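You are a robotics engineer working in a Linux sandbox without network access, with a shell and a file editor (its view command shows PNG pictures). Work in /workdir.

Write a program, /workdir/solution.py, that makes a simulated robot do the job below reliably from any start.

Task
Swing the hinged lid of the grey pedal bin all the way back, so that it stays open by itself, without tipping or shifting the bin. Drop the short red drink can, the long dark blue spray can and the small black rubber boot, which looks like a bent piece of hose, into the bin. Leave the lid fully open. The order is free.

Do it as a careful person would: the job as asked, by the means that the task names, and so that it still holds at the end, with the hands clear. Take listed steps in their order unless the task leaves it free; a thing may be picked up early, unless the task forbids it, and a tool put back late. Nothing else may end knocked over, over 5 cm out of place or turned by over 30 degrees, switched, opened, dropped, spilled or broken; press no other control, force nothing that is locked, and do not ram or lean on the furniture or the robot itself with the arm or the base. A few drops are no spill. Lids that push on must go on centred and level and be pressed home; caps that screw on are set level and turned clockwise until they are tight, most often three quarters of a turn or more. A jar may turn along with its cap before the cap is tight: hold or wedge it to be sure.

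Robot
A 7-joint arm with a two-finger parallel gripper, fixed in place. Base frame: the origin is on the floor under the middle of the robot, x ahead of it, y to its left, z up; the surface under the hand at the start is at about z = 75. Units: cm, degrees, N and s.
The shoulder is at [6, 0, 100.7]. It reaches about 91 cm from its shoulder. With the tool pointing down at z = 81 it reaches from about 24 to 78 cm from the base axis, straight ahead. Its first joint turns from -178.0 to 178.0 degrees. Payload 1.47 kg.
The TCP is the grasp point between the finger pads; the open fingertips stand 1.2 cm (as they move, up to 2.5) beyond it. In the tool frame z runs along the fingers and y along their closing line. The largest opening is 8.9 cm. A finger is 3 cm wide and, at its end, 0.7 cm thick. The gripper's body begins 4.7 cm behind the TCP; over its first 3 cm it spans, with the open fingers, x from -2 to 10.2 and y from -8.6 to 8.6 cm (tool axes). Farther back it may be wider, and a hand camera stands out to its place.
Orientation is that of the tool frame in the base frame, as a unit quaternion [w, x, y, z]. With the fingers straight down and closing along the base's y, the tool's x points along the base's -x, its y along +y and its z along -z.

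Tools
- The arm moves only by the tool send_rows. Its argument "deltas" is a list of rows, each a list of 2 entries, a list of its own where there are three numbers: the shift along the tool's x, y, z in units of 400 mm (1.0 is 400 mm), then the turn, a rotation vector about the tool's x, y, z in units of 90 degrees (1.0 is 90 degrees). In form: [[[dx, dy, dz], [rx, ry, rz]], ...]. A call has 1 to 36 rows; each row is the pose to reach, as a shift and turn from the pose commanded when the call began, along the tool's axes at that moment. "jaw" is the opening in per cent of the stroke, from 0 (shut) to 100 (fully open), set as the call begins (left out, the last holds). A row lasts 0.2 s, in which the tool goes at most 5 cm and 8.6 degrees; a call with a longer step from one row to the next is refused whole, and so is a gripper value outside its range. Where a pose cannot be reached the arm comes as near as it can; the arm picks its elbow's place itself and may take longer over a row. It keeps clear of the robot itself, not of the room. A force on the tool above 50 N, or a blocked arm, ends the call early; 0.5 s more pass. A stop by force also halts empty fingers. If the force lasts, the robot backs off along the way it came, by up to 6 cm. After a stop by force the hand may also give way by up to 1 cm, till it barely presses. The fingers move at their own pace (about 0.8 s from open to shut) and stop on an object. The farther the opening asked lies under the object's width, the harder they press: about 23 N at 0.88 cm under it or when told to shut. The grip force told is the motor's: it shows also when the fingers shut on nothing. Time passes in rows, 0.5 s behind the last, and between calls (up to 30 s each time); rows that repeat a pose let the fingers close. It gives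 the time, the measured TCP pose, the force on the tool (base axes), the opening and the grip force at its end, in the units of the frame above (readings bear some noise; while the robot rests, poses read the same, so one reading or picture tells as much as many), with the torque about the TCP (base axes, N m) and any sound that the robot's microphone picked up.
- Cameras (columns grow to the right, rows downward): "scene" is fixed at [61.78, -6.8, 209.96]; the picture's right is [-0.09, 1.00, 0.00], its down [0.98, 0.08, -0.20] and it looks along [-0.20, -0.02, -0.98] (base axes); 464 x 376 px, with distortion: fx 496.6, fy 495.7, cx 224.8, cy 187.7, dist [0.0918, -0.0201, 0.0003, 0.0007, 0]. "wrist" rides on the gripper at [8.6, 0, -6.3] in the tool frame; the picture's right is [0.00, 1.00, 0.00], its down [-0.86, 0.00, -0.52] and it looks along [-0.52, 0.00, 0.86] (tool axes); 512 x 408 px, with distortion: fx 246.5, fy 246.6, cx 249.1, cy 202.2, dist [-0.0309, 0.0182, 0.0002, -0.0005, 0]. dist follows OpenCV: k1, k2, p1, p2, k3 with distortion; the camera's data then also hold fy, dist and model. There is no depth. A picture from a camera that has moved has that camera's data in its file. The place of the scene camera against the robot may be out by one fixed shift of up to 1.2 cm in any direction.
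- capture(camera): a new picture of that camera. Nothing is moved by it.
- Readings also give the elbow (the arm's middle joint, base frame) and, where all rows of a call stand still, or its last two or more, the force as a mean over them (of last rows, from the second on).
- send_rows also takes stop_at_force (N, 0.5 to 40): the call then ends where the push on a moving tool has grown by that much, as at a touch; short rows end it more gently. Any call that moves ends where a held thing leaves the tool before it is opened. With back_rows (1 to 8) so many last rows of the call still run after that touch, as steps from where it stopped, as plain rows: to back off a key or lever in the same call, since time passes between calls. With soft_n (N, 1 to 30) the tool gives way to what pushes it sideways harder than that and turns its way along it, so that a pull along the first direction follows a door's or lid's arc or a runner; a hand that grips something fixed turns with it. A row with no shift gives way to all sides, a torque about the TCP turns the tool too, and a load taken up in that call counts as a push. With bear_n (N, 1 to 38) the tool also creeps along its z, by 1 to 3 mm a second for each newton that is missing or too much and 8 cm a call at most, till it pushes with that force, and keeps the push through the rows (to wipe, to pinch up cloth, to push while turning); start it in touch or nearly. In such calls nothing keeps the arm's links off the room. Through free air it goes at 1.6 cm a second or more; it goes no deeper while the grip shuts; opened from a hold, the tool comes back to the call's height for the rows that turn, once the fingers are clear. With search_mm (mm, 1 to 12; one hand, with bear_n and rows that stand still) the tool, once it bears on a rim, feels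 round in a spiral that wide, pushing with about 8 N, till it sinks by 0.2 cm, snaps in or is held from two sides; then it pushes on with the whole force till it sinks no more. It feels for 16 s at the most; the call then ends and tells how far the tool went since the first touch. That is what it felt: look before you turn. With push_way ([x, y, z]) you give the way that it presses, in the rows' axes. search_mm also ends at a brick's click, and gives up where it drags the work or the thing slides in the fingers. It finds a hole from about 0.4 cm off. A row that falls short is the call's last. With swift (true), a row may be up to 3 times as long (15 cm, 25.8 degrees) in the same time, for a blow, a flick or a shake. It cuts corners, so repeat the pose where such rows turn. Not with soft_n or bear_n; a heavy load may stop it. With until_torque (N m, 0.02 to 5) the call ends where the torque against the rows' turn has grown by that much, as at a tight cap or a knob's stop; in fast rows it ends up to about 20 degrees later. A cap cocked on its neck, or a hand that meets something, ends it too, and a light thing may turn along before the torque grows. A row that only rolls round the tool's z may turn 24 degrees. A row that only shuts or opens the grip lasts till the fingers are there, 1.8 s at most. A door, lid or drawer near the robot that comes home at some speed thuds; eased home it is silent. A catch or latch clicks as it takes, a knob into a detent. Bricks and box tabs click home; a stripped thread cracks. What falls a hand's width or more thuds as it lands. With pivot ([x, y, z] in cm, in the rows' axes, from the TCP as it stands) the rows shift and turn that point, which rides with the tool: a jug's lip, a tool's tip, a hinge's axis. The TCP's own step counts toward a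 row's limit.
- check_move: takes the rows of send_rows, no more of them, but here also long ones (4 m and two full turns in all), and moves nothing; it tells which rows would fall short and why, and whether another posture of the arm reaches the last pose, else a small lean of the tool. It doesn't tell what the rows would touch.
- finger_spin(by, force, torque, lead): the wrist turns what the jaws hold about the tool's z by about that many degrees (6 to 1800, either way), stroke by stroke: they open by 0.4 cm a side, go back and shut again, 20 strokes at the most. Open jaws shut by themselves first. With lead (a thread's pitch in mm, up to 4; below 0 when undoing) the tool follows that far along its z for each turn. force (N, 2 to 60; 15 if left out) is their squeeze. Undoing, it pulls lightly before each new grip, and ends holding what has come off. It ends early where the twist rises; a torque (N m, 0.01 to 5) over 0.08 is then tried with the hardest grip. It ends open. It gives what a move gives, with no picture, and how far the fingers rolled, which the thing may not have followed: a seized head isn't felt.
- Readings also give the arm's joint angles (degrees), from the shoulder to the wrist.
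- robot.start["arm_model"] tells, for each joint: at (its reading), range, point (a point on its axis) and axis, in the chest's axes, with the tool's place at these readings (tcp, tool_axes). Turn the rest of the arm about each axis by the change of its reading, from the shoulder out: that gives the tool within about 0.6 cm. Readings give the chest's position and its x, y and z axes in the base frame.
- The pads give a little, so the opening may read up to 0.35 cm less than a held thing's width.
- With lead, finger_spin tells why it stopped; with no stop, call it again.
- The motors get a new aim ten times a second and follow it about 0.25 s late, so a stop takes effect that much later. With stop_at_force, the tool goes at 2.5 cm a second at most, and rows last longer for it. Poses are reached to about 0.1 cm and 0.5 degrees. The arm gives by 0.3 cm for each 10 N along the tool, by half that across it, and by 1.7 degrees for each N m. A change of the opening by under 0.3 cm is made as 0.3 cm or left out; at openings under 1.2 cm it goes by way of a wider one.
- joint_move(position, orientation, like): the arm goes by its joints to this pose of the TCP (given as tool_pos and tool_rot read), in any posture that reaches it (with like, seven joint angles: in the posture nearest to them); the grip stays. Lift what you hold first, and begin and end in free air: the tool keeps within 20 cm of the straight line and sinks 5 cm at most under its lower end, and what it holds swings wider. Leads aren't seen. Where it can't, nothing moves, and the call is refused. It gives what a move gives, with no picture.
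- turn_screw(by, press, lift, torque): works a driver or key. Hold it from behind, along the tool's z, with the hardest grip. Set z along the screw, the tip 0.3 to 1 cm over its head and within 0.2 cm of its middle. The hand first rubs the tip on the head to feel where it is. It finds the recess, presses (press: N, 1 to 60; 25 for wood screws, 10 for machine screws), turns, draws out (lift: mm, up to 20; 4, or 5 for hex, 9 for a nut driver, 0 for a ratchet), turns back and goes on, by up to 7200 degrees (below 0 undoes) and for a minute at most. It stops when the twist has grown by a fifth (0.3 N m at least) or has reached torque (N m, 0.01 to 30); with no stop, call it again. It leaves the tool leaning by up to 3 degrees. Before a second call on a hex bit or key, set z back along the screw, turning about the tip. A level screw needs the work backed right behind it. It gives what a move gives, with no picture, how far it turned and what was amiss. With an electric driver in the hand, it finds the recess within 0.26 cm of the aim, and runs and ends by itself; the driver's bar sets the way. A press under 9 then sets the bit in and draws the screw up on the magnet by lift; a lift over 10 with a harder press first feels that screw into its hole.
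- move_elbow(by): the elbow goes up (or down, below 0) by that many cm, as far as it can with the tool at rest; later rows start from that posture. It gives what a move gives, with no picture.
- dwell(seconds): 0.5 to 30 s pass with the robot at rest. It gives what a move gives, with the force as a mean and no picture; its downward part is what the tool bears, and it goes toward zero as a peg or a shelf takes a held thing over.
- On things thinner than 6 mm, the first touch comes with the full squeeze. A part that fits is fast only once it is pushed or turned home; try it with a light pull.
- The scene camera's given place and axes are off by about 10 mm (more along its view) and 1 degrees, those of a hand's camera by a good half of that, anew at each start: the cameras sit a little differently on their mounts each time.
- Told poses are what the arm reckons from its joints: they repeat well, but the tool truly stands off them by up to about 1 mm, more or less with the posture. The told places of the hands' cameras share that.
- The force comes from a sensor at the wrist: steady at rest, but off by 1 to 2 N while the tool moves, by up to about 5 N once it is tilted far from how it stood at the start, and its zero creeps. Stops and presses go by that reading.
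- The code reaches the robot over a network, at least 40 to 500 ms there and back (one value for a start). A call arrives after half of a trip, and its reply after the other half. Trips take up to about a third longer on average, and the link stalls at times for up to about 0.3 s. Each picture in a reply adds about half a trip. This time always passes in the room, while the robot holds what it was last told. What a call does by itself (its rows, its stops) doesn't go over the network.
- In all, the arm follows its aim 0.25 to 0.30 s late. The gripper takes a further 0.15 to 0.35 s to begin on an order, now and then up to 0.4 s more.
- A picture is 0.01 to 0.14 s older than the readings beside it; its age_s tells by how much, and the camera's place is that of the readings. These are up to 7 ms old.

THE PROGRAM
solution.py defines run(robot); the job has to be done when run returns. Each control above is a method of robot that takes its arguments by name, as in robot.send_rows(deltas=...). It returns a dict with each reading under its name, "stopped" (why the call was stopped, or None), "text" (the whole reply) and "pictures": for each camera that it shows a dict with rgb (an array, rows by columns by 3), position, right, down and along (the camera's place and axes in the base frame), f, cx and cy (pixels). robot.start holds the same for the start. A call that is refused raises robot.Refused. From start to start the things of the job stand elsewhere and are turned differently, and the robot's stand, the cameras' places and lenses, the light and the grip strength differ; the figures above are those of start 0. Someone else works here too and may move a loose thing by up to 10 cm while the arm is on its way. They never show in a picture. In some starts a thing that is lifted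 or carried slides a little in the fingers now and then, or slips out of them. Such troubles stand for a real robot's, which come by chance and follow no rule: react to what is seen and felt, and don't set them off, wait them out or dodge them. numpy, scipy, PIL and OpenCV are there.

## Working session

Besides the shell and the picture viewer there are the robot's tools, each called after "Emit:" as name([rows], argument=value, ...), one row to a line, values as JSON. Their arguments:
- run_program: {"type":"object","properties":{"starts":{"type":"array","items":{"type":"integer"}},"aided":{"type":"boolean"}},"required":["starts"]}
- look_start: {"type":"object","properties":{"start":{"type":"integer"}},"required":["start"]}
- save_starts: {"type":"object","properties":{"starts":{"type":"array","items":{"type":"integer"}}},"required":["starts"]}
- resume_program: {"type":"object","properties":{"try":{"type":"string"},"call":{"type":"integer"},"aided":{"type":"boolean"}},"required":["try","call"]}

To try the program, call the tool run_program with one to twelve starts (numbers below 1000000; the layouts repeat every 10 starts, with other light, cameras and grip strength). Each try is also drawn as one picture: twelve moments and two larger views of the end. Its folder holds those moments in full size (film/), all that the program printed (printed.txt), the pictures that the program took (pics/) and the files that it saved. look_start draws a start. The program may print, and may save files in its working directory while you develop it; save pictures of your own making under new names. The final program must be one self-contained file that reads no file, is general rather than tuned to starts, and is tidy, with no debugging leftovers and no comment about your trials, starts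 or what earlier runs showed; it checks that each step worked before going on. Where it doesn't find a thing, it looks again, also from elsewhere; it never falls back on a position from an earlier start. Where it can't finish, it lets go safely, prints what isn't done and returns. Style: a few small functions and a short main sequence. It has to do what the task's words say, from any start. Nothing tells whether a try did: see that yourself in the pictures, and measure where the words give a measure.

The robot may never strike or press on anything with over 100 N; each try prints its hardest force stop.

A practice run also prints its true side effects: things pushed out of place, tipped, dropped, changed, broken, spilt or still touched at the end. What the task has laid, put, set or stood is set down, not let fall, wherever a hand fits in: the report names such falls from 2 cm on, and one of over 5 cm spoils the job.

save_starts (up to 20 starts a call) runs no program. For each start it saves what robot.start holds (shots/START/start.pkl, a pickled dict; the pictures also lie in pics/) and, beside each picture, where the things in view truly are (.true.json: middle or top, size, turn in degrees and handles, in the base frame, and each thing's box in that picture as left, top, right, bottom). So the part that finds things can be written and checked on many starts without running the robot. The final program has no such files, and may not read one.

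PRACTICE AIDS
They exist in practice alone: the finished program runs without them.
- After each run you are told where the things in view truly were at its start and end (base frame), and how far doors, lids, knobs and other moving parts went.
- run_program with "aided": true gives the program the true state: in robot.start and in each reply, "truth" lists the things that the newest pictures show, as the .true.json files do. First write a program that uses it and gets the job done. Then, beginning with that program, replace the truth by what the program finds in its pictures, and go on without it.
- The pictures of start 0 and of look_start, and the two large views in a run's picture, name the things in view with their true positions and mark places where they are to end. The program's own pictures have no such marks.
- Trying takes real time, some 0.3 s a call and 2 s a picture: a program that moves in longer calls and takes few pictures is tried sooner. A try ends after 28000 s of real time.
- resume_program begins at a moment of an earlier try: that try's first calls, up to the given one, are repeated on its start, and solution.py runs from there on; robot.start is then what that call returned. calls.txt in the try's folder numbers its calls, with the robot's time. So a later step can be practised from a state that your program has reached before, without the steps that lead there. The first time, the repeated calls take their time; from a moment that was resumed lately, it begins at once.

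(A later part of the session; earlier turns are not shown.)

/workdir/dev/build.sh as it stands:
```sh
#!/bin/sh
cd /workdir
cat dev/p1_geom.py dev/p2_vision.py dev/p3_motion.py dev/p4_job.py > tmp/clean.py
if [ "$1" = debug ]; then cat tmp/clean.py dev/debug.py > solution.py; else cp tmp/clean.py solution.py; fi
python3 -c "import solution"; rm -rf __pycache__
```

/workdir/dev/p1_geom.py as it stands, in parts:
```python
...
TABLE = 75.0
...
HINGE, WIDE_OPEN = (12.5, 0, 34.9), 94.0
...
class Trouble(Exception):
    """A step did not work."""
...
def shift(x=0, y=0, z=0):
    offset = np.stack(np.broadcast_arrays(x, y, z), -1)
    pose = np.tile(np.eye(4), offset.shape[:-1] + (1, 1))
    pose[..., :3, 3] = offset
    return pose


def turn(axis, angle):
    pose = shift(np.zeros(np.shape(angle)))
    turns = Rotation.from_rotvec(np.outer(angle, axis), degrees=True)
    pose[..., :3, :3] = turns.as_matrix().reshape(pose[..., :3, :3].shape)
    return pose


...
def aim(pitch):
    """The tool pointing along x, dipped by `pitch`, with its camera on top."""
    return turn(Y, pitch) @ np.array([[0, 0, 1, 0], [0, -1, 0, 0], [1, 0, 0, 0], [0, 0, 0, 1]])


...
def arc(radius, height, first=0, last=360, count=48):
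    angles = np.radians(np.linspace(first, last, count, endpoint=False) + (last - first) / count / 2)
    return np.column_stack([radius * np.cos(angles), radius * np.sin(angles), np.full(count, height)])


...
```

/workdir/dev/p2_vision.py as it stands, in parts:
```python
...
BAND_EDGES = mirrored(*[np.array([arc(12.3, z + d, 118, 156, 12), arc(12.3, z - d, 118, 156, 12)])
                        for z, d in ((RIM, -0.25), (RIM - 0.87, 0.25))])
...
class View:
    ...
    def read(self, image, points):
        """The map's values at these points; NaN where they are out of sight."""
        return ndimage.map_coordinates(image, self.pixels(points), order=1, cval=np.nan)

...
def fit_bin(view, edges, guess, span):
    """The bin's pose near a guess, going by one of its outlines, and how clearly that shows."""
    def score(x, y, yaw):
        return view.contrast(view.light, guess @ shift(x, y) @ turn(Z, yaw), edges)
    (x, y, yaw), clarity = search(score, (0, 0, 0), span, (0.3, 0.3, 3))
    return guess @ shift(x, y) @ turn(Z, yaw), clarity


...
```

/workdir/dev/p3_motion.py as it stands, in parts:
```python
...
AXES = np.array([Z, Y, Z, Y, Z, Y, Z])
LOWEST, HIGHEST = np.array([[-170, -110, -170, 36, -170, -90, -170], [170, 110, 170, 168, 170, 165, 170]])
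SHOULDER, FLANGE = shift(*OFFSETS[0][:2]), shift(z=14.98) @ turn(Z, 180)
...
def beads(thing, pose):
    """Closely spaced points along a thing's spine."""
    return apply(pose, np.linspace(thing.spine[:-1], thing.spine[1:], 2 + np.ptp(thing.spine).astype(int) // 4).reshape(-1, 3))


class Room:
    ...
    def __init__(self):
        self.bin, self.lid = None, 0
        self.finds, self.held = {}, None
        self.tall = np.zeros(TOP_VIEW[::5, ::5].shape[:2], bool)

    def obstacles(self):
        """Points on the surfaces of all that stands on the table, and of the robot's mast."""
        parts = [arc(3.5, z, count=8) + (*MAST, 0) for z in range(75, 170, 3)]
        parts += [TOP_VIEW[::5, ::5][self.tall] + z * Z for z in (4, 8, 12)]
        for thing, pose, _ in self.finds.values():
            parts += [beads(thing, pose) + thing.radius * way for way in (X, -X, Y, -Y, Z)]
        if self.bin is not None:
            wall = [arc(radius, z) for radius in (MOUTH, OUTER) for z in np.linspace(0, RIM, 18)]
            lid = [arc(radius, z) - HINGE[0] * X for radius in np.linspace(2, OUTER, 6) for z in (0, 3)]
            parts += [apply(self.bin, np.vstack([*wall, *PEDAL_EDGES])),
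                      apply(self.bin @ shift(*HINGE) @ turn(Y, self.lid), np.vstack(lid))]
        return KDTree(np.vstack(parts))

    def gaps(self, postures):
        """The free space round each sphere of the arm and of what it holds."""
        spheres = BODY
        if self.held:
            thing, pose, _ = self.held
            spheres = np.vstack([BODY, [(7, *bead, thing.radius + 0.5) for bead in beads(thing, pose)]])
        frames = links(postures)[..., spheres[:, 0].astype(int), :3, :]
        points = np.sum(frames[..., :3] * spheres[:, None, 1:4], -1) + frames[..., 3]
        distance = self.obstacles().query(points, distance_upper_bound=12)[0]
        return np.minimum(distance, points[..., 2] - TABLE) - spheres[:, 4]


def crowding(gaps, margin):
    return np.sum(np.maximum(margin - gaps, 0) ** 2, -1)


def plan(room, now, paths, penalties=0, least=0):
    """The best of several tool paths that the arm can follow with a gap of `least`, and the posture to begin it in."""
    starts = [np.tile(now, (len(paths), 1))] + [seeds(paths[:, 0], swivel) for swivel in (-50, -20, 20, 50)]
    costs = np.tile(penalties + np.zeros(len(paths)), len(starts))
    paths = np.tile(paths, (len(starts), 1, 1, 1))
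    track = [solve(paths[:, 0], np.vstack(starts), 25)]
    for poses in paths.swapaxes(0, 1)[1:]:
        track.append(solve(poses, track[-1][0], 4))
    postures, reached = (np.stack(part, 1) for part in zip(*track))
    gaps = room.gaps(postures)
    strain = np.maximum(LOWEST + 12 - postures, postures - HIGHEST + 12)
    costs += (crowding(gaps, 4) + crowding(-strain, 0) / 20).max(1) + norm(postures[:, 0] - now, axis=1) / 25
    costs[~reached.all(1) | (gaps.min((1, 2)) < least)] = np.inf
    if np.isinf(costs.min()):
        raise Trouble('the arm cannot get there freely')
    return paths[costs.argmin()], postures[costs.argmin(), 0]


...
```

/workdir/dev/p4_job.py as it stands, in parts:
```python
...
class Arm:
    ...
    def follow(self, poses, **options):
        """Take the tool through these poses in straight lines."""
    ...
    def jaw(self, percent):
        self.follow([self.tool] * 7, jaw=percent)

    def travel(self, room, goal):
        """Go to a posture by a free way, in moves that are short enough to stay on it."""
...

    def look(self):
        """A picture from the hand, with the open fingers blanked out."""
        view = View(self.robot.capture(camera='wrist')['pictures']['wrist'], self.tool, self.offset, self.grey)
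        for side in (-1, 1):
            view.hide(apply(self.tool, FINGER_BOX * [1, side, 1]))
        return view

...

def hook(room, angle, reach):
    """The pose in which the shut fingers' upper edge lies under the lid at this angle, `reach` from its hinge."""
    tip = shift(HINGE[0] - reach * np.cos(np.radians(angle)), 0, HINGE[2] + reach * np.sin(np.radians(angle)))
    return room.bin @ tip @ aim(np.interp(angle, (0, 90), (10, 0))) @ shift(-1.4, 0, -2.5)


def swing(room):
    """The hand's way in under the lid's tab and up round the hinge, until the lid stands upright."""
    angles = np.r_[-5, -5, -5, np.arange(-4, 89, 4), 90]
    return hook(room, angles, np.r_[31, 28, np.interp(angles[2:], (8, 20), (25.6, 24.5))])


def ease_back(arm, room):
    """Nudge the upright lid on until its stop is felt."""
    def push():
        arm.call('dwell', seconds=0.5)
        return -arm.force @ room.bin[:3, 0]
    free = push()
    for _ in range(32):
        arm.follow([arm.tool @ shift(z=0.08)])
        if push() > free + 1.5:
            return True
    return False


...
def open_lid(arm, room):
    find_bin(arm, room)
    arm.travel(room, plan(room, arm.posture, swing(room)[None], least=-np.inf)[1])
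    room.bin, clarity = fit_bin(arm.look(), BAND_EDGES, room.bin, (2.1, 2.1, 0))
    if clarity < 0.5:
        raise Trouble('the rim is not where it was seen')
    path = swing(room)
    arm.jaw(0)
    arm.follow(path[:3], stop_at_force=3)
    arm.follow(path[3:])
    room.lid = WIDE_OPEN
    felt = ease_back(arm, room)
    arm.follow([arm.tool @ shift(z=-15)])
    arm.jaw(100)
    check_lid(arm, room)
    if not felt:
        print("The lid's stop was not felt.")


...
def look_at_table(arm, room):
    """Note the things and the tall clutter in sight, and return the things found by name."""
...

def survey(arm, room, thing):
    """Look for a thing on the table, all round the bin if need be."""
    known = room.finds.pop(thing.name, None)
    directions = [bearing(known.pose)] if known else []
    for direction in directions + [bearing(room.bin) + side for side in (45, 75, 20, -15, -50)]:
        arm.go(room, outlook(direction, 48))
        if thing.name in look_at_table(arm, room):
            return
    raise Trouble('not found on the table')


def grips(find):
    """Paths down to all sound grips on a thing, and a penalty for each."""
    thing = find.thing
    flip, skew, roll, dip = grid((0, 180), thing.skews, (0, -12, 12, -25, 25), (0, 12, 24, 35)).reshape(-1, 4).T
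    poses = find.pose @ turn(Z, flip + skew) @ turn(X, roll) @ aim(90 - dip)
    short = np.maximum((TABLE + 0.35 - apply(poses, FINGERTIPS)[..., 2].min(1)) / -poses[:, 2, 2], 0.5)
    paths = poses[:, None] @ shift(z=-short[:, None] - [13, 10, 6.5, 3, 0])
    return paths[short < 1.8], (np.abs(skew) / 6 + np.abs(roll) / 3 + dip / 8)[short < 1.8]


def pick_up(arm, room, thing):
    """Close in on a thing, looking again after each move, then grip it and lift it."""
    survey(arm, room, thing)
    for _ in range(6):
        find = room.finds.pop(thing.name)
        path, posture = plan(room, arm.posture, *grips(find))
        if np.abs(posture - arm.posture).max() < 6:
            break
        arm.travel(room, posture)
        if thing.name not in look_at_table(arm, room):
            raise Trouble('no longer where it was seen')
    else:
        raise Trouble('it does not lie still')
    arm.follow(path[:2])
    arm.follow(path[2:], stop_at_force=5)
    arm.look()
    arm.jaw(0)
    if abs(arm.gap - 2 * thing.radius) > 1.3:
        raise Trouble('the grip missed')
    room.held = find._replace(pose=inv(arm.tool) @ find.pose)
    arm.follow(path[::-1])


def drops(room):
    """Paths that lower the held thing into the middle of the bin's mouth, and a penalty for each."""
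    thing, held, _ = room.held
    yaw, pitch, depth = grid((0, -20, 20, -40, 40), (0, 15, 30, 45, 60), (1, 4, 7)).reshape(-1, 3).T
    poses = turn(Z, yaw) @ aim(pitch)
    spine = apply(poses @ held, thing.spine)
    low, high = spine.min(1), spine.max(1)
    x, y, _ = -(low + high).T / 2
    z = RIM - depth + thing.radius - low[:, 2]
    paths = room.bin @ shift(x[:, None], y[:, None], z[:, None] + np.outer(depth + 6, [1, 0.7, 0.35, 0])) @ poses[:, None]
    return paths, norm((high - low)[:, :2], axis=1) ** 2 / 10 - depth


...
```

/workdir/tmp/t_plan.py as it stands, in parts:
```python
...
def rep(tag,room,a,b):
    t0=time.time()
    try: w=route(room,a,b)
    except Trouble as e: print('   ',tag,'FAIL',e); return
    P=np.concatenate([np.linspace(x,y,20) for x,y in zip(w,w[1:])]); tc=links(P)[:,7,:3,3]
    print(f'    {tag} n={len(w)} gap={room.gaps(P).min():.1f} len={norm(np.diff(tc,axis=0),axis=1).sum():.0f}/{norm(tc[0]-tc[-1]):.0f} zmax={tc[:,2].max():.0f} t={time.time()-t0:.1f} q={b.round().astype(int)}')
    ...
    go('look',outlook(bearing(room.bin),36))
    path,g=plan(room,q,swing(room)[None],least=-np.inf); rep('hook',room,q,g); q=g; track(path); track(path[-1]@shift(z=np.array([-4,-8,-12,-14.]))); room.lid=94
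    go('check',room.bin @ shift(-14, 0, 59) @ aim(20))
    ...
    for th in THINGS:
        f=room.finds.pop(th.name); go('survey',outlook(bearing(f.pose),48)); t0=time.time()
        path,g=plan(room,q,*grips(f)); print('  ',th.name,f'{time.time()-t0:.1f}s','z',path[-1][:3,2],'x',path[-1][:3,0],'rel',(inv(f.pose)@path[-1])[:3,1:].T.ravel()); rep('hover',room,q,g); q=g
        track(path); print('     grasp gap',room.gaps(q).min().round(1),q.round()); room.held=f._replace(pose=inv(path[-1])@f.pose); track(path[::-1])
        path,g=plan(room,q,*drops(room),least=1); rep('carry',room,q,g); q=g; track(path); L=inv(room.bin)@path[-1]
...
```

View /workdir/tmp/o.png

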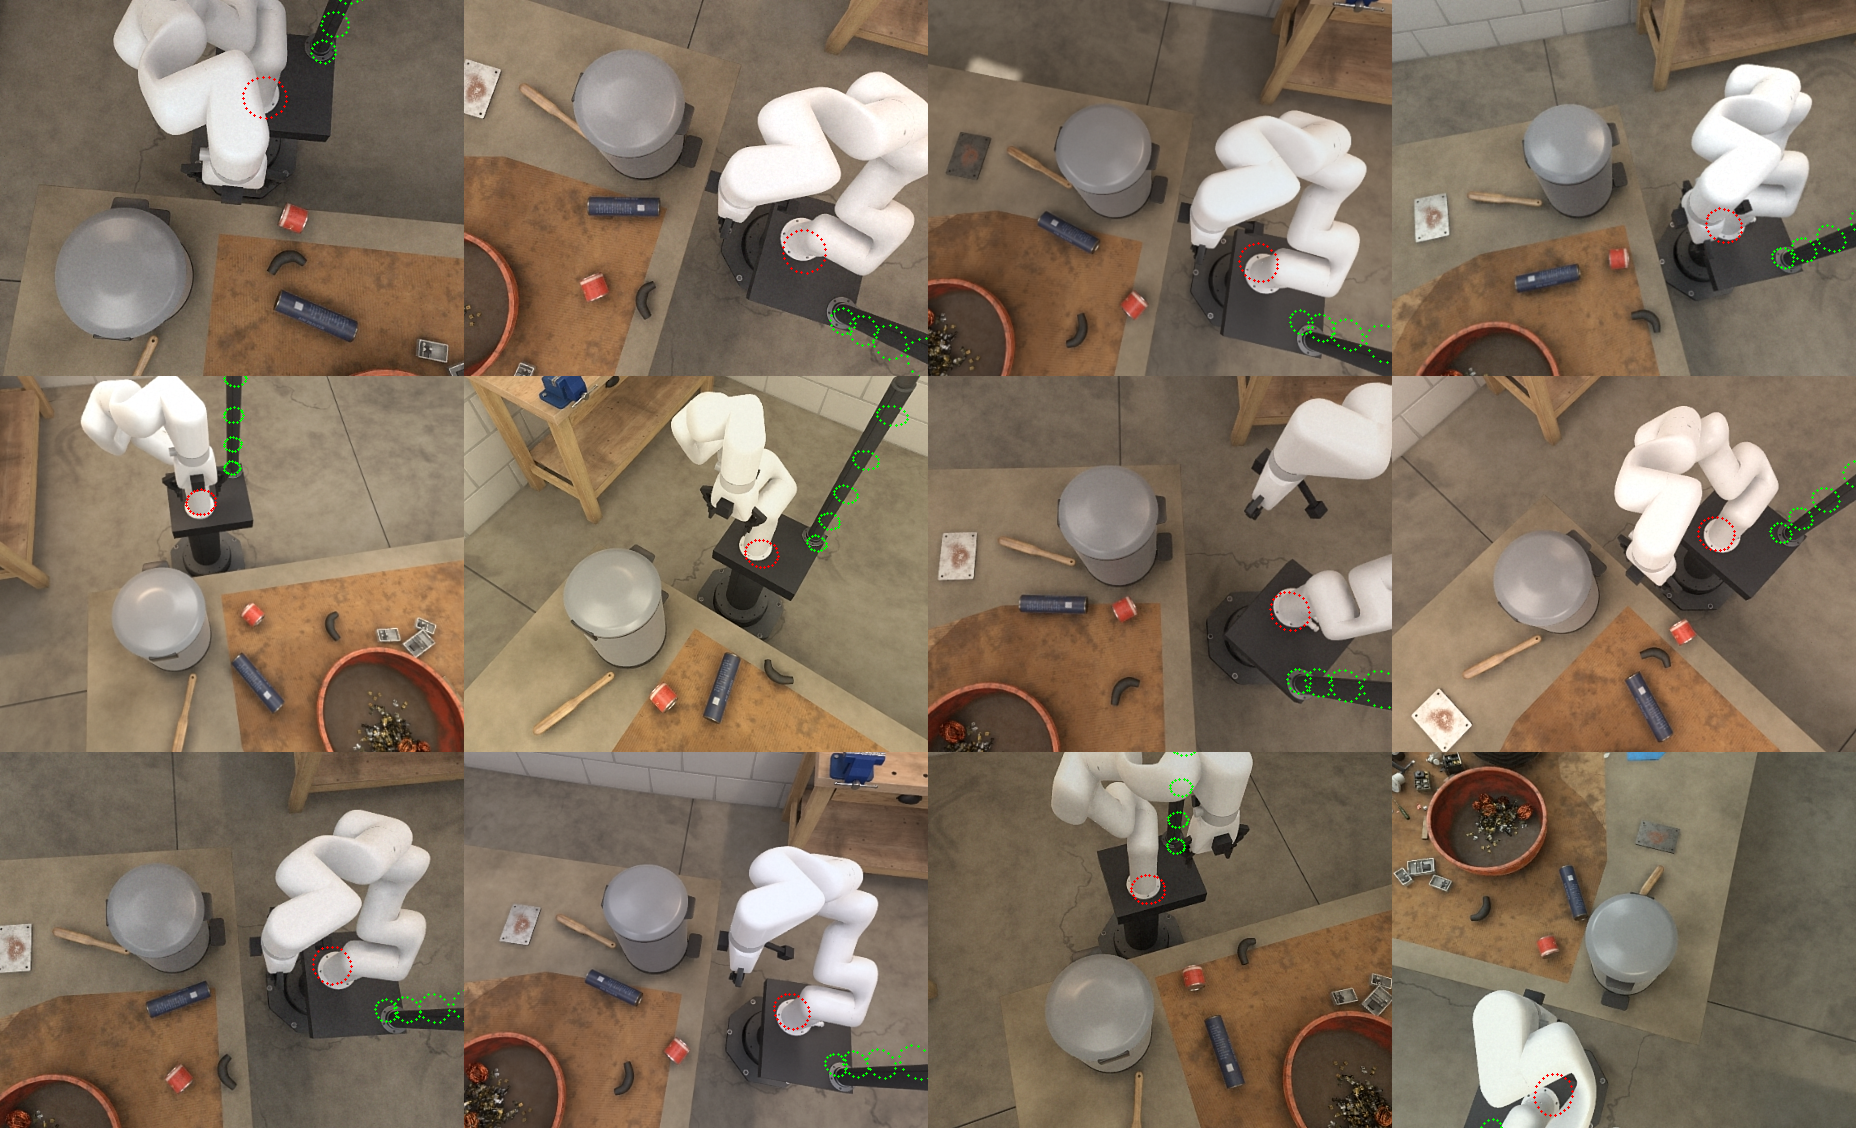

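```bash
cd /workdir && python3 - <<'EOF'
m=open('dev/p3_motion.py').read()
m=m.replace("np.array([[-170, -110, -170, 36, -170, -90, -170], [170, 110, 170, 168, 170, 165, 170]])","np.array([[-170, -110, -150, 36, -130, -90, -170], [170, 110, 150, 168, 130, 165, 170]])")
m=m.replace("arc(3.5, z, count=8)","arc(2.7, z, count=8)")
m=m.replace("        self.finds, self.held = {}, None\n","        self.finds, self.target, self.held = {}, None, None\n")
m=m.replace('''            parts += [beads(thing, pose) + thing.radius * way for way in (X, -X, Y, -Y, Z)]
''','''            if thing.name != self.target:
                parts += [beads(thing, pose) + thing.radius * way for way in (X, -X, Y, -Y, Z)]
''')
m=m.replace("def gaps(self, postures):","def gaps(self, postures, floor=TABLE + 2):").replace("points[..., 2] - TABLE) - spheres","points[..., 2] - floor) - spheres")
m=m.replace('''    gaps = room.gaps(postures)
    strain''','''    gaps = room.gaps(postures, TABLE - 3)
    strain''')
m=m.replace("    costs += (crowding(gaps, 4) + crowding(-strain, 0) / 20).max(1) + norm(postures[:, 0] - now, axis=1) / 25\n",
"    costs += (crowding(gaps, 4) + crowding(-strain, 0) / 20 + norm(postures[..., 2::2], axis=-1) / 60).max(1)\n    costs += norm(postures[:, 0] - now, axis=1) / 40\n")
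open('dev/p3_motion.py','w').write(m)

j=open('dev/p4_job.py').read()
j=j.replace('''    def look(self):''','''    def close_in(self, room, offer, look, least=0):
        """Go to the start of the best path on offer, and correct that after each look. Returns the path."""
        for _ in range(6):
            path, posture = plan(room, self.posture, *offer(room), least)
            if np.abs(posture - self.posture).max() < 6:
                return path
            self.travel(room, posture)
            look(self, room)
        raise Trouble('it does not keep still')

    def look(self):''')
a=j.index('def hook('); b=j.index('def ease_back')
j=j[:a]+'''def swings(room):
    """Paths on which the shut fingers go in under the lid's tab and raise it upright, and a penalty for each."""
    angles, pitches = np.r_[-5, -5, -5, np.arange(-4, 89, 4), 90], np.array([10, 18, 26])
    reach = np.r_[30.5, 28, np.interp(angles[2:], (8, 20), (25.6, 24.5))]
    tips = shift(*HINGE) @ turn(Y, angles) @ shift(-reach) @ turn(Y, -angles)
    return room.bin @ tips @ aim(np.outer(pitches, np.interp(angles, (0, 90), (1, 0)))) @ shift(-1.4, 0, -2.5), pitches / 4


def look_at_band(arm, room):
    room.bin, clarity = fit_bin(arm.look(), BAND_EDGES, room.bin, (2.1, 2.1, 0))
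    if clarity < 0.45:
        raise Trouble('the bin is not where it was seen')


'''+j[b:]
a=j.index("    arm.travel(room, plan(room, arm.posture, swing(room)"); b=j.index("    arm.jaw(0)\n    arm.follow(path[:3]")
j=j[:a]+"    path = arm.close_in(room, swings, look_at_band, least=-np.inf)\n"+j[b:]
j=j.replace('''def grips(find):
    """Paths down to all sound grips on a thing, and a penalty for each."""
    thing = find.thing
''','''def look_at_target(arm, room):
    if room.target not in look_at_table(arm, room):
        raise Trouble('no longer where it was seen')


def grips(room):
    """Paths down to all sound grips on the thing that is next, and a penalty for each."""
    find = room.finds[room.target]
    thing = find.thing
''')
a=j.index("    for _ in range(6):\n        find = room.finds.pop"); b=j.index("    arm.follow(path[:2])")
j=j[:a]+"    path = arm.close_in(room, grips, look_at_target)\n    find = room.finds.pop(thing.name)\n"+j[b:]
j=j.replace("    survey(arm, room, thing)\n    path","    room.target = thing.name\n    survey(arm, room, thing)\n    path")
j=j.replace("return paths, norm((high - low)[:, :2], axis=1) ** 2 / 10 - depth","return paths, np.maximum(norm((high - low)[:, :2], axis=1) - 6, 0) ** 2 / 5 + np.abs(pitch - 45) / 15 - depth")
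open('dev/p4_job.py','w').write(j)
p=open('dev/p1_geom.py').read()
open('dev/p1_geom.py','w').write(p)
t=open('tmp/t_plan.py').read()
t=t.replace("plan(room,q,swing(room)[None],least=-np.inf); rep('hook',room,q,g)","plan(room,q,*swings(room),least=-np.inf); print('   pitch',np.degrees(np.arcsin(-path[0,2,2])).round()); rep('hook',room,q,g)").replace("f=room.finds.pop(th.name);","f=room.finds[th.name]; room.target=th.name;").replace("*grips(f));","*grips(room)); room.finds.pop(th.name);").replace("room.gaps(q).min()","room.gaps(q,70).min()")
open('tmp/t_plan.py','w').write(t)
EOF
dev/build.sh debug; (python3 tmp/t_plan.py 0 1 2 3 4 > tmp/l1.txt 2>&1 &  python3 tmp/t_plan.py 5 6 7 8 9 > tmp/l2.txt 2>&1; wait); cat tmp/l1.txt tmp/l2.txt | cut -c1-110 | grep -v survey
```

```text
0 [ 60. -25.   0.] 0.05
    look n=2 gap=3.5 len=13/11 zmax=128 t=0.0 q=[-12 -56  -7 137 -15  46  12]
   pitch 26.0
    hook n=2 gap=3.2 len=23/21 zmax=126 t=0.0 q=[  9 -66 -60 158 -22  17 -35]
    check n=2 gap=6.2 len=10/10 zmax=134 t=0.0 q=[ 25 -50 -42 118 -11  33 -22]
   drink can 0.2s z [ 0.  0. -1.] x [0.28 0.96 0.  ] rel [ 0.  -1.   0.   0.   0.  -1.   0.   0.   0.5]
    hover n=2 gap=5.7 len=35/34 zmax=126 t=0.0 q=[ 37 -16 -18 141  -6  54 -50]
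     grasp gap 4.9 [ 39.   3. -20. 149.   2.  29. -57.]
    carry n=4 gap=5.9 len=56/51 zmax=121 t=1.6 q=[ -4  -8 -20 106   2  37  -6]
     drop gap 4.4 [-0.33  0.12 36.  ] z [ 0.66 -0.24 -0.71] axis [ 0.66 -0.24  0.71]
   spray can 0.1s z [ 0.  0. -1.] x [0.29 0.96 0.  ] rel [-0.  -1.   0.   0.  -0.  -1.  -0.   0.   0.5]
    hover n=2 gap=4.8 len=46/44 zmax=126 t=0.0 q=[  2  35  22  79 -13  68 -48]
     grasp gap 5.5 [  3.  44.  19.  86. -17.  52. -45.]
    carry n=4 gap=5.9 len=66/58 zmax=128 t=1.7 q=[  2 -15 -24 121   3  -2  -9]
     drop gap 4.2 [-0.45  0.17 40.29] z [ 0.91 -0.33 -0.26] axis [ 0.24 -0.09  0.97]
   boot 0.1s z [ 0. -0. -1.] x [ 0.42 -0.91  0.  ] rel [ 0.    1.    0.   -0.    0.   -1.    0.    0.    1.35]
    hover n=2 gap=4.1 len=39/37 zmax=126 t=0.0 q=[ 33   7 -20 119   3  54  76]
     grasp gap 6.5 [ 31.  22. -18. 125.  11.  35.  70.]
    carry n=4 gap=6.0 len=55/49 zmax=121 t=2.8 q=[ -6  -9 -21 106   4  38 -10]
     drop gap 3.2 [-1.92 -1.64 36.41] z [ 0.66 -0.24 -0.71] axis [-0.66  0.24 -0.71]
1 [ 60. -15.   0.] 0.04
    look n=2 gap=3.5 len=15/13 zmax=126 t=0.0 q=[ -2 -56  -7 137 -15  46  12]
   pitch 26.0
    hook n=4 gap=-0.0 len=31/20 zmax=126 t=0.8 q=[-25 -58  -7 167  63  25 -80]
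    check n=2 gap=4.3 len=12/10 zmax=136 t=0.0 q=[  5 -46 -21 128   8  29 -24]
   drink can 0.2s z [ 0. -0. -1.] x [ 0.63 -0.78  0.  ] rel [ 0.   1.   0.  -0.   0.  -1.  -0.   0.   0.5]
    hover n=2 gap=4.9 len=45/43 zmax=126 t=0.0 q=[ 46  33 -22  82  13  67  73]
     grasp gap 7.4 [ 45.  42. -19.  89.  16.  51.  71.]
    carry n=4 gap=6.3 len=58/54 zmax=121 t=1.9 q=[  4  -5 -17  95  -5  60   8]
     drop gap 3.0 [-0.23  0.09 32.58] z [ 0.47 -0.17 -0.87] axis [-0.81  0.3  -0.5 ]
   spray can 0.1s z [ 0.12 -0.41 -0.91] x [0.96 0.28 0.  ] rel [ 0.   -0.91  0.42  0.   -0.42 -0.91  0.    0.4
    hover n=2 gap=4.9 len=40/39 zmax=126 t=0.0 q=[ 32  16 -10 109 -26  60  20]
     grasp gap 3.9 [ 27.  28. -13. 114. -29.  42.  22.]
    carry n=4 gap=6.2 len=58/46 zmax=130 t=2.1 q=[-34 -23  17 128   5  -1   2]
     drop gap 4.2 [-1.05  0.38 40.46] z [ 0.91 -0.33 -0.26] axis [ 0.24 -0.09  0.97]
   boot 0.1s z [-0.  0. -1.] x [-0.16  0.99  0.  ] rel [ 0.    1.    0.   -0.    0.   -1.    0.    0.    1.35]
    hover n=2 gap=5.8 len=39/37 zmax=126 t=0.0 q=[ 18   8  20 118  -3  55 -59]
     grasp gap 6.5 [ 20.  22.  18. 124. -11.  35. -53.]
    carry n=4 gap=6.4 len=64/57 zmax=123 t=3.1 q=[-14 -13  -7 109  20  42 -31]
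     drop gap 3.8 [-0.95 -1.5  36.41] z [ 0.71  0.   -0.71] axis [-0.71 -0.   -0.71]
2 [ 60. -20.   0.] 0.03
    look n=2 gap=3.5 len=15/13 zmax=126 t=0.0 q=[ -7 -56  -7 137 -15  46  12]
   pitch 26.0
    hook n=2 gap=3.2 len=22/20 zmax=126 t=0.0 q=[  4 -66 -51 166 -18  14 -32]
    check n=2 gap=5.4 len=10/10 zmax=134 t=0.0 q=[ 19 -49 -34 123  -7  31 -19]
   drink can 0.2s z [ 0.  0. -1.] x [0.53 0.85 0.  ] rel [ 0.  -1.   0.   0.   0.  -1.   0.   0.   0.5]
    hover n=2 gap=5.8 len=36/35 zmax=126 t=0.0 q=[ 33  -4  -9 129  -1  54 -33]
     grasp gap 7.4 [ 33.  12.  -8. 136.   3.  32. -36.]
    carry n=4 gap=6.0 len=56/50 zmax=122 t=2.0 q=[ -2 -12 -17 110  -6  37   4]
     drop gap 4.4 [-0.33  0.12 36.  ] z [ 0.66 -0.24 -0.71] axis [ 0.66 -0.24  0.71]
   spray can 0.1s z [-0.06 -0.2  -0.98] x [ 0.96 -0.28  0.  ] rel [ 0.    0.98  0.21 -0.    0.21 -0.98  0.   -
    hover n=4 gap=4.4 len=48/46 zmax=126 t=1.3 q=[ 29  56 -49  55  27  84   8]
     grasp gap 3.5 [ 31.  62. -46.  69.  31.  67.   5.]
    carry n=4 gap=5.6 len=71/45 zmax=132 t=1.9 q=[-13 -17  -8 124 -14  -2  11]
     drop gap 4.2 [-0.45  0.17 40.29] z [ 0.91 -0.33 -0.26] axis [-0.24  0.09 -0.97]
   boot 0.1s z [ 0.  0. -1.] x [0.14 0.99 0.  ] rel [-0.   -1.    0.    0.    0.   -1.    0.    0.    1.35]
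    hover n=2 gap=12.5 len=46/44 zmax=126 t=0.0 q=[ 12  34  22  81 -13  67 -47]
     grasp gap 6.5 [ 13.  44.  19.  88. -17.  51. -45.]
    carry n=4 gap=6.5 len=60/56 zmax=121 t=2.6 q=[-24 -12   6 110   0  37   2]
     drop gap 3.4 [ 0.13  2.29 36.41] z [ 0.66 -0.24 -0.71] axis [ 0.66 -0.24  0.71]
3 [ 55. -25.   0.] 0.05
    look n=2 gap=3.6 len=28/26 zmax=126 t=0.0 q=[-14 -56  -7 137 -15  46  12]
   pitch 26.0
    hook n=2 gap=2.7 len=24/21 zmax=126 t=0.0 q=[  0 -76 -59 161 -23  27 -37]
    check n=2 gap=5.5 len=10/10 zmax=134 t=0.0 q=[ 20 -57 -39 121 -12  38 -21]
   drink can 0.2s z [ 0. -0. -1.] x [ 0.99 -0.14  0.  ] rel [-0.  -1.   0.   0.  -0.  -1.   0.   0.   0.5]
    hover n=2 gap=4.9 len=36/35 zmax=126 t=0.0 q=[ 11  -8  -4 134  -1  54  15]
     grasp gap 5.1 [ 11.   8.  -4. 141.   1.  31.  14.]
    carry n=4 gap=5.9 len=51/42 zmax=122 t=3.0 q=[ -7 -17 -19 114  -1  37  -7]
     drop gap 4.4 [-0.33  0.12 36.  ] z [ 0.66 -0.24 -0.71] axis [ 0.66 -0.24  0.71]
   spray can 0.1s z [ 0. -0. -1.] x [ 1.   -0.03  0.  ] rel [ 0.   1.   0.  -0.   0.  -1.   0.   0.   0.5]
    hover n=2 gap=4.2 len=48/45 zmax=126 t=0.0 q=[ 2 40  4 69 -3 71  8]
     grasp gap 6.8 [ 2. 48.  4. 78. -3. 55.  9.]
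    carry n=4 gap=5.7 len=63/51 zmax=130 t=2.0 q=[ -1 -25 -24 129  -3  -1  -7]
     drop gap 4.2 [-0.45  0.17 40.29] z [ 0.91 -0.33 -0.26] axis [-0.24  0.09 -0.97]
   boot 0.1s z [ 0. -0. -1.] x [ 0.77 -0.64  0.  ] rel [ 0.    1.    0.   -0.    0.   -1.    0.    0.    1.35]
    hover n=2 gap=5.7 len=37/36 zmax=126 t=0.0 q=[ 15   0  20 127   0  53  75]
     grasp gap 6.6 [ 16.  16.  18. 134.  -9.  32.  82.]
    carry n=4 gap=5.9 len=65/61 zmax=122 t=3.1 q=[ -9 -18 -20 114   2  38 -11]
     drop gap 3.2 [-1.92 -1.64 36.41] z [ 0.66 -0.24 -0.71] axis [-0.66  0.24 -0.71]
4 [ 28.26 -56.56 -45.  ] 0.02
    look n=4 gap=5.7 len=43/39 zmax=126 t=0.6 q=[-98 -58  14 135  32  51 -24]
   pitch 10.0
    hook n=4 gap=-0.2 len=66/22 zmax=126 t=1.3 q=[ -26  -69  -55  160   62   -2 -113]
    check n=4 gap=3.4 len=18/10 zmax=136 t=0.8 q=[-94 -28   2 113  61  52 -67]
   drink can 0.1s z [ 0.  0. -1.] x [0.36 0.93 0.  ] rel [ 0.   1.   0.  -0.   0.  -1.  -0.   0.   0.5]
    hover n=4 gap=3.8 len=36/36 zmax=126 t=0.8 q=[ -53    2   20  123   -1   55 -102]
     grasp gap 7.5 [-51.  17.  18. 129.  -9.  35. -96.]
    carry n=4 gap=6.1 len=53/45 zmax=121 t=1.0 q=[-75   5   6  84   2  62  -4]
     drop gap 3.0 [-0.23  0.09 32.58] z [ 0.47 -0.17 -0.87] axis [-0.81  0.3  -0.5 ]
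   spray can 0.1s z [ 0.16 -0.42 -0.89] x [ 0.72 -0.57  0.4 ] rel [ 0.    0.98  0.21 -0.41  0.19 -0.89  0.38 -
    hover n=2 gap=4.0 len=53/50 zmax=126 t=0.0 q=[-18  41 -34  86  15  35  -9]
     grasp gap 3.5 [-28.  62. -27.  68.  20.  31. -11.]
    carry n=4 gap=5.4 len=68/47 zmax=133 t=1.4 q=[-45  -8 -26 127 -11 -30   7]
     drop gap 4.1 [-0.88  0.32 42.64] z [ 0.94 -0.34  0.  ] axis [-0.38  0.14 -0.91]
   boot 0.1s z [ 0. -0. -1.] x [ 0.14 -0.99  0.  ] rel [ 0.    1.    0.   -0.    0.   -1.   -0.    0.    1.35]
    hover n=2 gap=4.1 len=45/43 zmax=126 t=0.0 q=[-17  30  -4  86   2  64  61]
     grasp gap 6.5 [-17.  40.  -4.  93.   3.  48.  60.]
    carry n=4 gap=6.2 len=64/60 zmax=121 t=1.5 q=[-50  -7 -21 104   3  38  -8]
     drop gap 3.2 [-1.92 -1.64 36.41] z [ 0.66 -0.24 -0.71] axis [-0.66  0.24 -0.71]
5 [ 60. -20.   0.] 0.04
    look n=2 gap=3.5 len=15/14 zmax=126 t=0.0 q=[ -7 -56  -7 137 -15  46  12]
   pitch 26.0
    hook n=2 gap=3.2 len=22/20 zmax=126 t=0.0 q=[  4 -66 -51 166 -18  14 -32]
    check n=2 gap=5.4 len=10/10 zmax=134 t=0.0 q=[ 19 -49 -34 123  -7  31 -19]
   drink can 0.1s z [ 0.  0. -1.] x [1.   0.03 0.  ] rel [ 0.   1.   0.  -0.   0.  -1.   0.   0.   0.5]
    hover n=2 gap=4.4 len=36/34 zmax=126 t=0.0 q=[ 10 -10 -10 136  -2  54   0]
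     grasp gap 4.7 [ 10.   7. -10. 143.   2.  30.  -4.]
    carry n=4 gap=4.7 len=52/38 zmax=121 t=1.4 q=[ -2 -12 -17 110  -6  37   4]
     drop gap 4.4 [-0.33  0.12 36.  ] z [ 0.66 -0.24 -0.71] axis [-0.66  0.24 -0.71]
   spray can 0.1s z [-0.  0. -1.] x [-0.31  0.95  0.  ] rel [ 0.   1.   0.  -0.   0.  -1.  -0.   0.   0.5]
    hover n=2 gap=5.3 len=46/44 zmax=126 t=0.0 q=[  6  36  22  78 -13  69 -80]
     grasp gap 7.0 [  7.  45.  19.  85. -17.  53. -77.]
    carry n=4 gap=6.0 len=65/57 zmax=128 t=1.9 q=[-25 -17   6 124  16  -2 -14]
     drop gap 4.2 [-0.45  0.17 40.29] z [ 0.91 -0.33 -0.26] axis [-0.24  0.09 -0.97]
   boot 0.1s z [-0.  0. -1.] x [-0.17  0.98  0.  ] rel [ 0.   -1.    0.    0.   -0.   -1.   -0.    0.    1.35]
    hover n=2 gap=12.6 len=48/45 zmax=126 t=0.0 q=[ 39  37   6  75  -4  68 -54]
     grasp gap 6.5 [ 40.  46.   6.  82.  -5.  52. -53.]
    carry n=4 gap=6.1 len=73/70 zmax=121 t=2.1 q=[  5 -13 -26 108  15  42 -29]
     drop gap 3.8 [-0.95  1.5  36.41] z [ 0.71  0.   -0.71] axis [ 0.71 -0.    0.71]
6 [ 60. -15.   0.] 0.03
    look n=2 gap=3.5 len=14/13 zmax=126 t=0.0 q=[ -2 -56  -7 137 -15  46  12]
   pitch 26.0
    hook n=4 gap=-0.0 len=31/20 zmax=126 t=1.1 q=[-25 -58  -7 167  63  25 -80]
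    check n=2 gap=4.3 len=12/10 zmax=136 t=0.0 q=[  5 -46 -21 128   8  29 -24]
   drink can 0.2s z [ 0.  0. -1.] x [0.81 0.59 0.  ] rel [-0.  -1.   0.   0.   0.  -1.   0.   0.   0.5]
    hover n=2 gap=4.2 len=39/38 zmax=126 t=0.0 q=[  7  14   8 108  -2  58 -20]
     grasp gap 4.9 [  8.  26.   7. 114.  -5.  40. -18.]
    carry n=4 gap=5.9 len=50/40 zmax=122 t=1.9 q=[-8 -5 -6 95 -4 60  7]
     drop gap 3.0 [-0.23  0.09 32.58] z [ 0.47 -0.17 -0.87] axis [ 0.81 -0.3   0.5 ]
   spray can 0.1s z [ 0.28 -0.06 -0.96] x [0.81 0.55 0.2 ] rel [ 0.    0.98  0.21 -0.21  0.2  -0.96  0.15 -0.1
    hover n=4 gap=4.2 len=51/50 zmax=126 t=1.2 q=[ 25  41 -20  75   9  50 -27]
     grasp gap 3.5 [ 20.  59. -17.  65.  12.  42. -28.]
    carry n=4 gap=4.7 len=70/48 zmax=132 t=1.6 q=[-35 -22  18 129   4  -3   3]
     drop gap 3.5 [-0.67  0.24 39.6 ] z [ 0.91 -0.33 -0.26] axis [-0.43  0.16 -0.89]
   boot 0.1s z [ 0.2  -0.04 -0.98] x [ 0.96 -0.19  0.21] rel [ 0.    1.    0.   -0.21  0.   -0.98  0.34  0.   
    hover n=2 gap=5.4 len=54/49 zmax=126 t=0.0 q=[ 51  47 -20  63   6  64  47]
     grasp gap 6.7 [ 48.  60. -18.  61.   8.  53.  46.]
    carry n=4 gap=6.1 len=70/66 zmax=122 t=2.7 q=[ 32 -21 -45 111  -4  40 -15]
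     drop gap 3.5 [-1.16 -1.5  35.87] z [ 0.71  0.   -0.71] axis [-0.84 -0.   -0.54]
7 [ 60. -20.   0.] 0.04
    look n=2 gap=3.5 len=15/13 zmax=126 t=0.0 q=[ -7 -56  -7 137 -15  46  12]
   pitch 26.0
    hook n=2 gap=3.2 len=22/20 zmax=126 t=0.0 q=[  4 -66 -51 166 -18  14 -32]
    check n=2 gap=5.4 len=10/10 zmax=134 t=0.0 q=[ 19 -49 -34 123  -7  31 -19]
   drink can 0.2s z [-0.04 -0.2  -0.98] x [-0.2  -0.96  0.21] rel [ 0.    1.    0.   -0.21  0.   -0.98  0.1   
    hover n=4 gap=4.5 len=47/46 zmax=126 t=1.4 q=[ 18  49 -19  55   3  81 106]
     grasp gap 3.4 [ 17.  53. -19.  70.   4.  62. 105.]
    carry n=4 gap=5.9 len=55/40 zmax=121 t=1.8 q=[ -2 -12 -17 110  -6  36   4]
     drop gap 4.0 [-0.33  0.12 35.61] z [ 0.66 -0.24 -0.71] axis [-0.79  0.29 -0.54]
   spray can 0.1s z [ 0.  0. -1.] x [0.98 0.19 0.  ] rel [ 0.   1.   0.  -0.   0.  -1.   0.   0.   0.5]
    hover n=2 gap=5.0 len=41/40 zmax=126 t=0.0 q=[ 13  19   4 102  -1  59   6]
     grasp gap 7.0 [ 13.  30.   3. 108.  -2.  42.   7.]
    carry n=4 gap=6.0 len=61/51 zmax=129 t=2.2 q=[-13 -17  -8 124 -14  -2  11]
     drop gap 4.2 [-0.45  0.17 40.29] z [ 0.91 -0.33 -0.26] axis [-0.24  0.09 -0.97]
   boot 0.1s z [ 0.  0. -1.] x [0.1  0.99 0.  ] rel [ 0.    1.    0.   -0.    0.   -1.    0.    0.    1.35]
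    hover n=2 gap=12.5 len=38/37 zmax=126 t=0.0 q=[ 16   7  21 119  -3  54 -46]
     grasp gap 6.5 [ 18.  22.  18. 125. -11.  35. -40.]
    carry n=4 gap=5.9 len=64/60 zmax=122 t=2.7 q=[-13  -9 -14 105  24  45 -38]
     drop gap 3.8 [-0.95 -1.5  36.41] z [ 0.71  0.   -0.71] axis [-0.71 -0.   -0.71]
8 [56.56 21.26 45.  ] 0.01
    look n=2 gap=4.3 len=15/14 zmax=126 t=0.0 q=[ 10 -56   7 137  15  46 -12]
   pitch 26.0
    hook n=2 gap=4.3 len=23/20 zmax=126 t=0.0 q=[ 33 -65 -37 167  20  22 -62]
    check n=2 gap=25.0 len=11/10 zmax=136 t=0.0 q=[ 45 -47 -25 125  17  35 -37]
   drink can 0.1s z [ 0.  0. -1.] x [0.24 0.97 0.  ] rel [ 0.   1.   0.  -0.   0.  -1.   0.  -0.   0.5]
    hover n=4 gap=4.5 len=35/34 zmax=126 t=0.7 q=[ 39 -21   4 146   2  55 -34]
     grasp gap 4.5 [ 39.  -2.   5. 155.   0.  28. -33.]
    carry n=4 gap=4.5 len=51/39 zmax=122 t=1.0 q=[ 23 -17   0 115   3  37  -4]
     drop gap 4.4 [-0.33  0.12 36.  ] z [ 0.66 -0.24 -0.71] axis [-0.66  0.24 -0.71]
   spray can 0.1s z [-0.  0. -1.] x [-0.62  0.79  0.  ] rel [ 0.   1.   0.  -0.   0.  -1.   0.   0.   0.5]
    hover n=2 gap=6.5 len=43/41 zmax=126 t=0.0 q=[ 66  24   5  94  -2  62 -56]
     grasp gap 5.9 [ 67.  35.   4. 101.  -3.  45. -56.]
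    carry n=4 gap=6.1 len=65/59 zmax=130 t=1.4 q=[ 34 -23 -12 129 -10  -1   6]
     drop gap 4.2 [-0.45  0.17 40.29] z [ 0.91 -0.33 -0.26] axis [-0.24  0.09 -0.97]
   boot 0.1s z [-0.  0. -1.] x [-0.09  1.    0.  ] rel [ 0.    1.    0.   -0.    0.   -1.    0.   -0.    1.35]
    hover n=2 gap=12.5 len=37/35 zmax=126 t=0.0 q=[ 78  -9  -6 136  -1  52 -22]
     grasp gap 6.5 [ 78.   8.  -6. 143.   2.  29. -25.]
    carry n=4 gap=6.2 len=59/52 zmax=123 t=1.6 q=[ 64 -19 -42 110   7  43 -29]
     drop gap 3.8 [-0.95 -1.5  36.41] z [ 0.71  0.   -0.71] axis [-0.71 -0.   -0.71]
9 [60.06 24.76 45.  ] 0.04
    look n=2 gap=4.5 len=16/15 zmax=126 t=0.0 q=[ 11 -56   7 137  15  46 -12]
   pitch 26.0
    hook n=2 gap=4.5 len=23/21 zmax=126 t=0.0 q=[ 48 -57 -43 164  13  10 -54]
    check n=2 gap=25.2 len=11/10 zmax=135 t=0.0 q=[ 65 -46 -36 121  -6  29 -20]
   drink can 0.1s z [ 0.4  -0.14 -0.91] x [0.33 0.95 0.  ] rel [-0.   -0.91  0.42  0.   -0.42 -0.91  0.    0.2
    hover n=2 gap=5.5 len=40/39 zmax=126 t=0.0 q=[ 67  10  -9 118 -30  50   7]
     grasp gap 2.8 [ 62.  26. -12. 119. -35.  32.  10.]
    carry n=4 gap=6.0 len=52/39 zmax=122 t=1.2 q=[ 45   2 -21  87   1  61  -1]
     drop gap 3.1 [-0.31  0.11 32.73] z [ 0.47 -0.17 -0.87] axis [ 0.81 -0.3   0.5 ]
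   spray can 0.1s z [ 0.56 -0.02 -0.83] x [0.58 0.73 0.37] rel [ 0.   -0.91  0.42  0.41 -0.39 -0.83 -0.71  0.6
    hover n=4 gap=5.6 len=52/50 zmax=126 t=1.5 q=[ 68  40 -19  82 -25  43  25]
     grasp gap 4.3 [ 59.  59. -17.  68. -22.  36.  22.]
    carry n=4 gap=5.6 len=66/47 zmax=133 t=1.5 q=[ 25 -11  -1 131  -2 -30   1]
     drop gap 4.0 [-1.64  0.6  42.64] z [ 0.94 -0.34  0.  ] axis [ 0.38 -0.14  0.91]
   boot 0.1s z [ 0.  0. -1.] x [0.09 1.   0.  ] rel [ 0.    1.    0.   -0.    0.   -1.   -0.   -0.    1.35]
    hover n=2 gap=6.0 len=44/42 zmax=126 t=0.0 q=[ 81  28 -16  89   8  63 -22]
     grasp gap 5.0 [ 80.  39. -14.  96.  12.  47. -24.]
    carry n=4 gap=6.0 len=61/55 zmax=123 t=1.6 q=[ 48  -6 -29 101  22  45 -37]
     drop gap 3.8 [-0.95 -1.5  36.41] z [ 0.71  0.   -0.71] axis [-0.71 -0.   -0.71]
```

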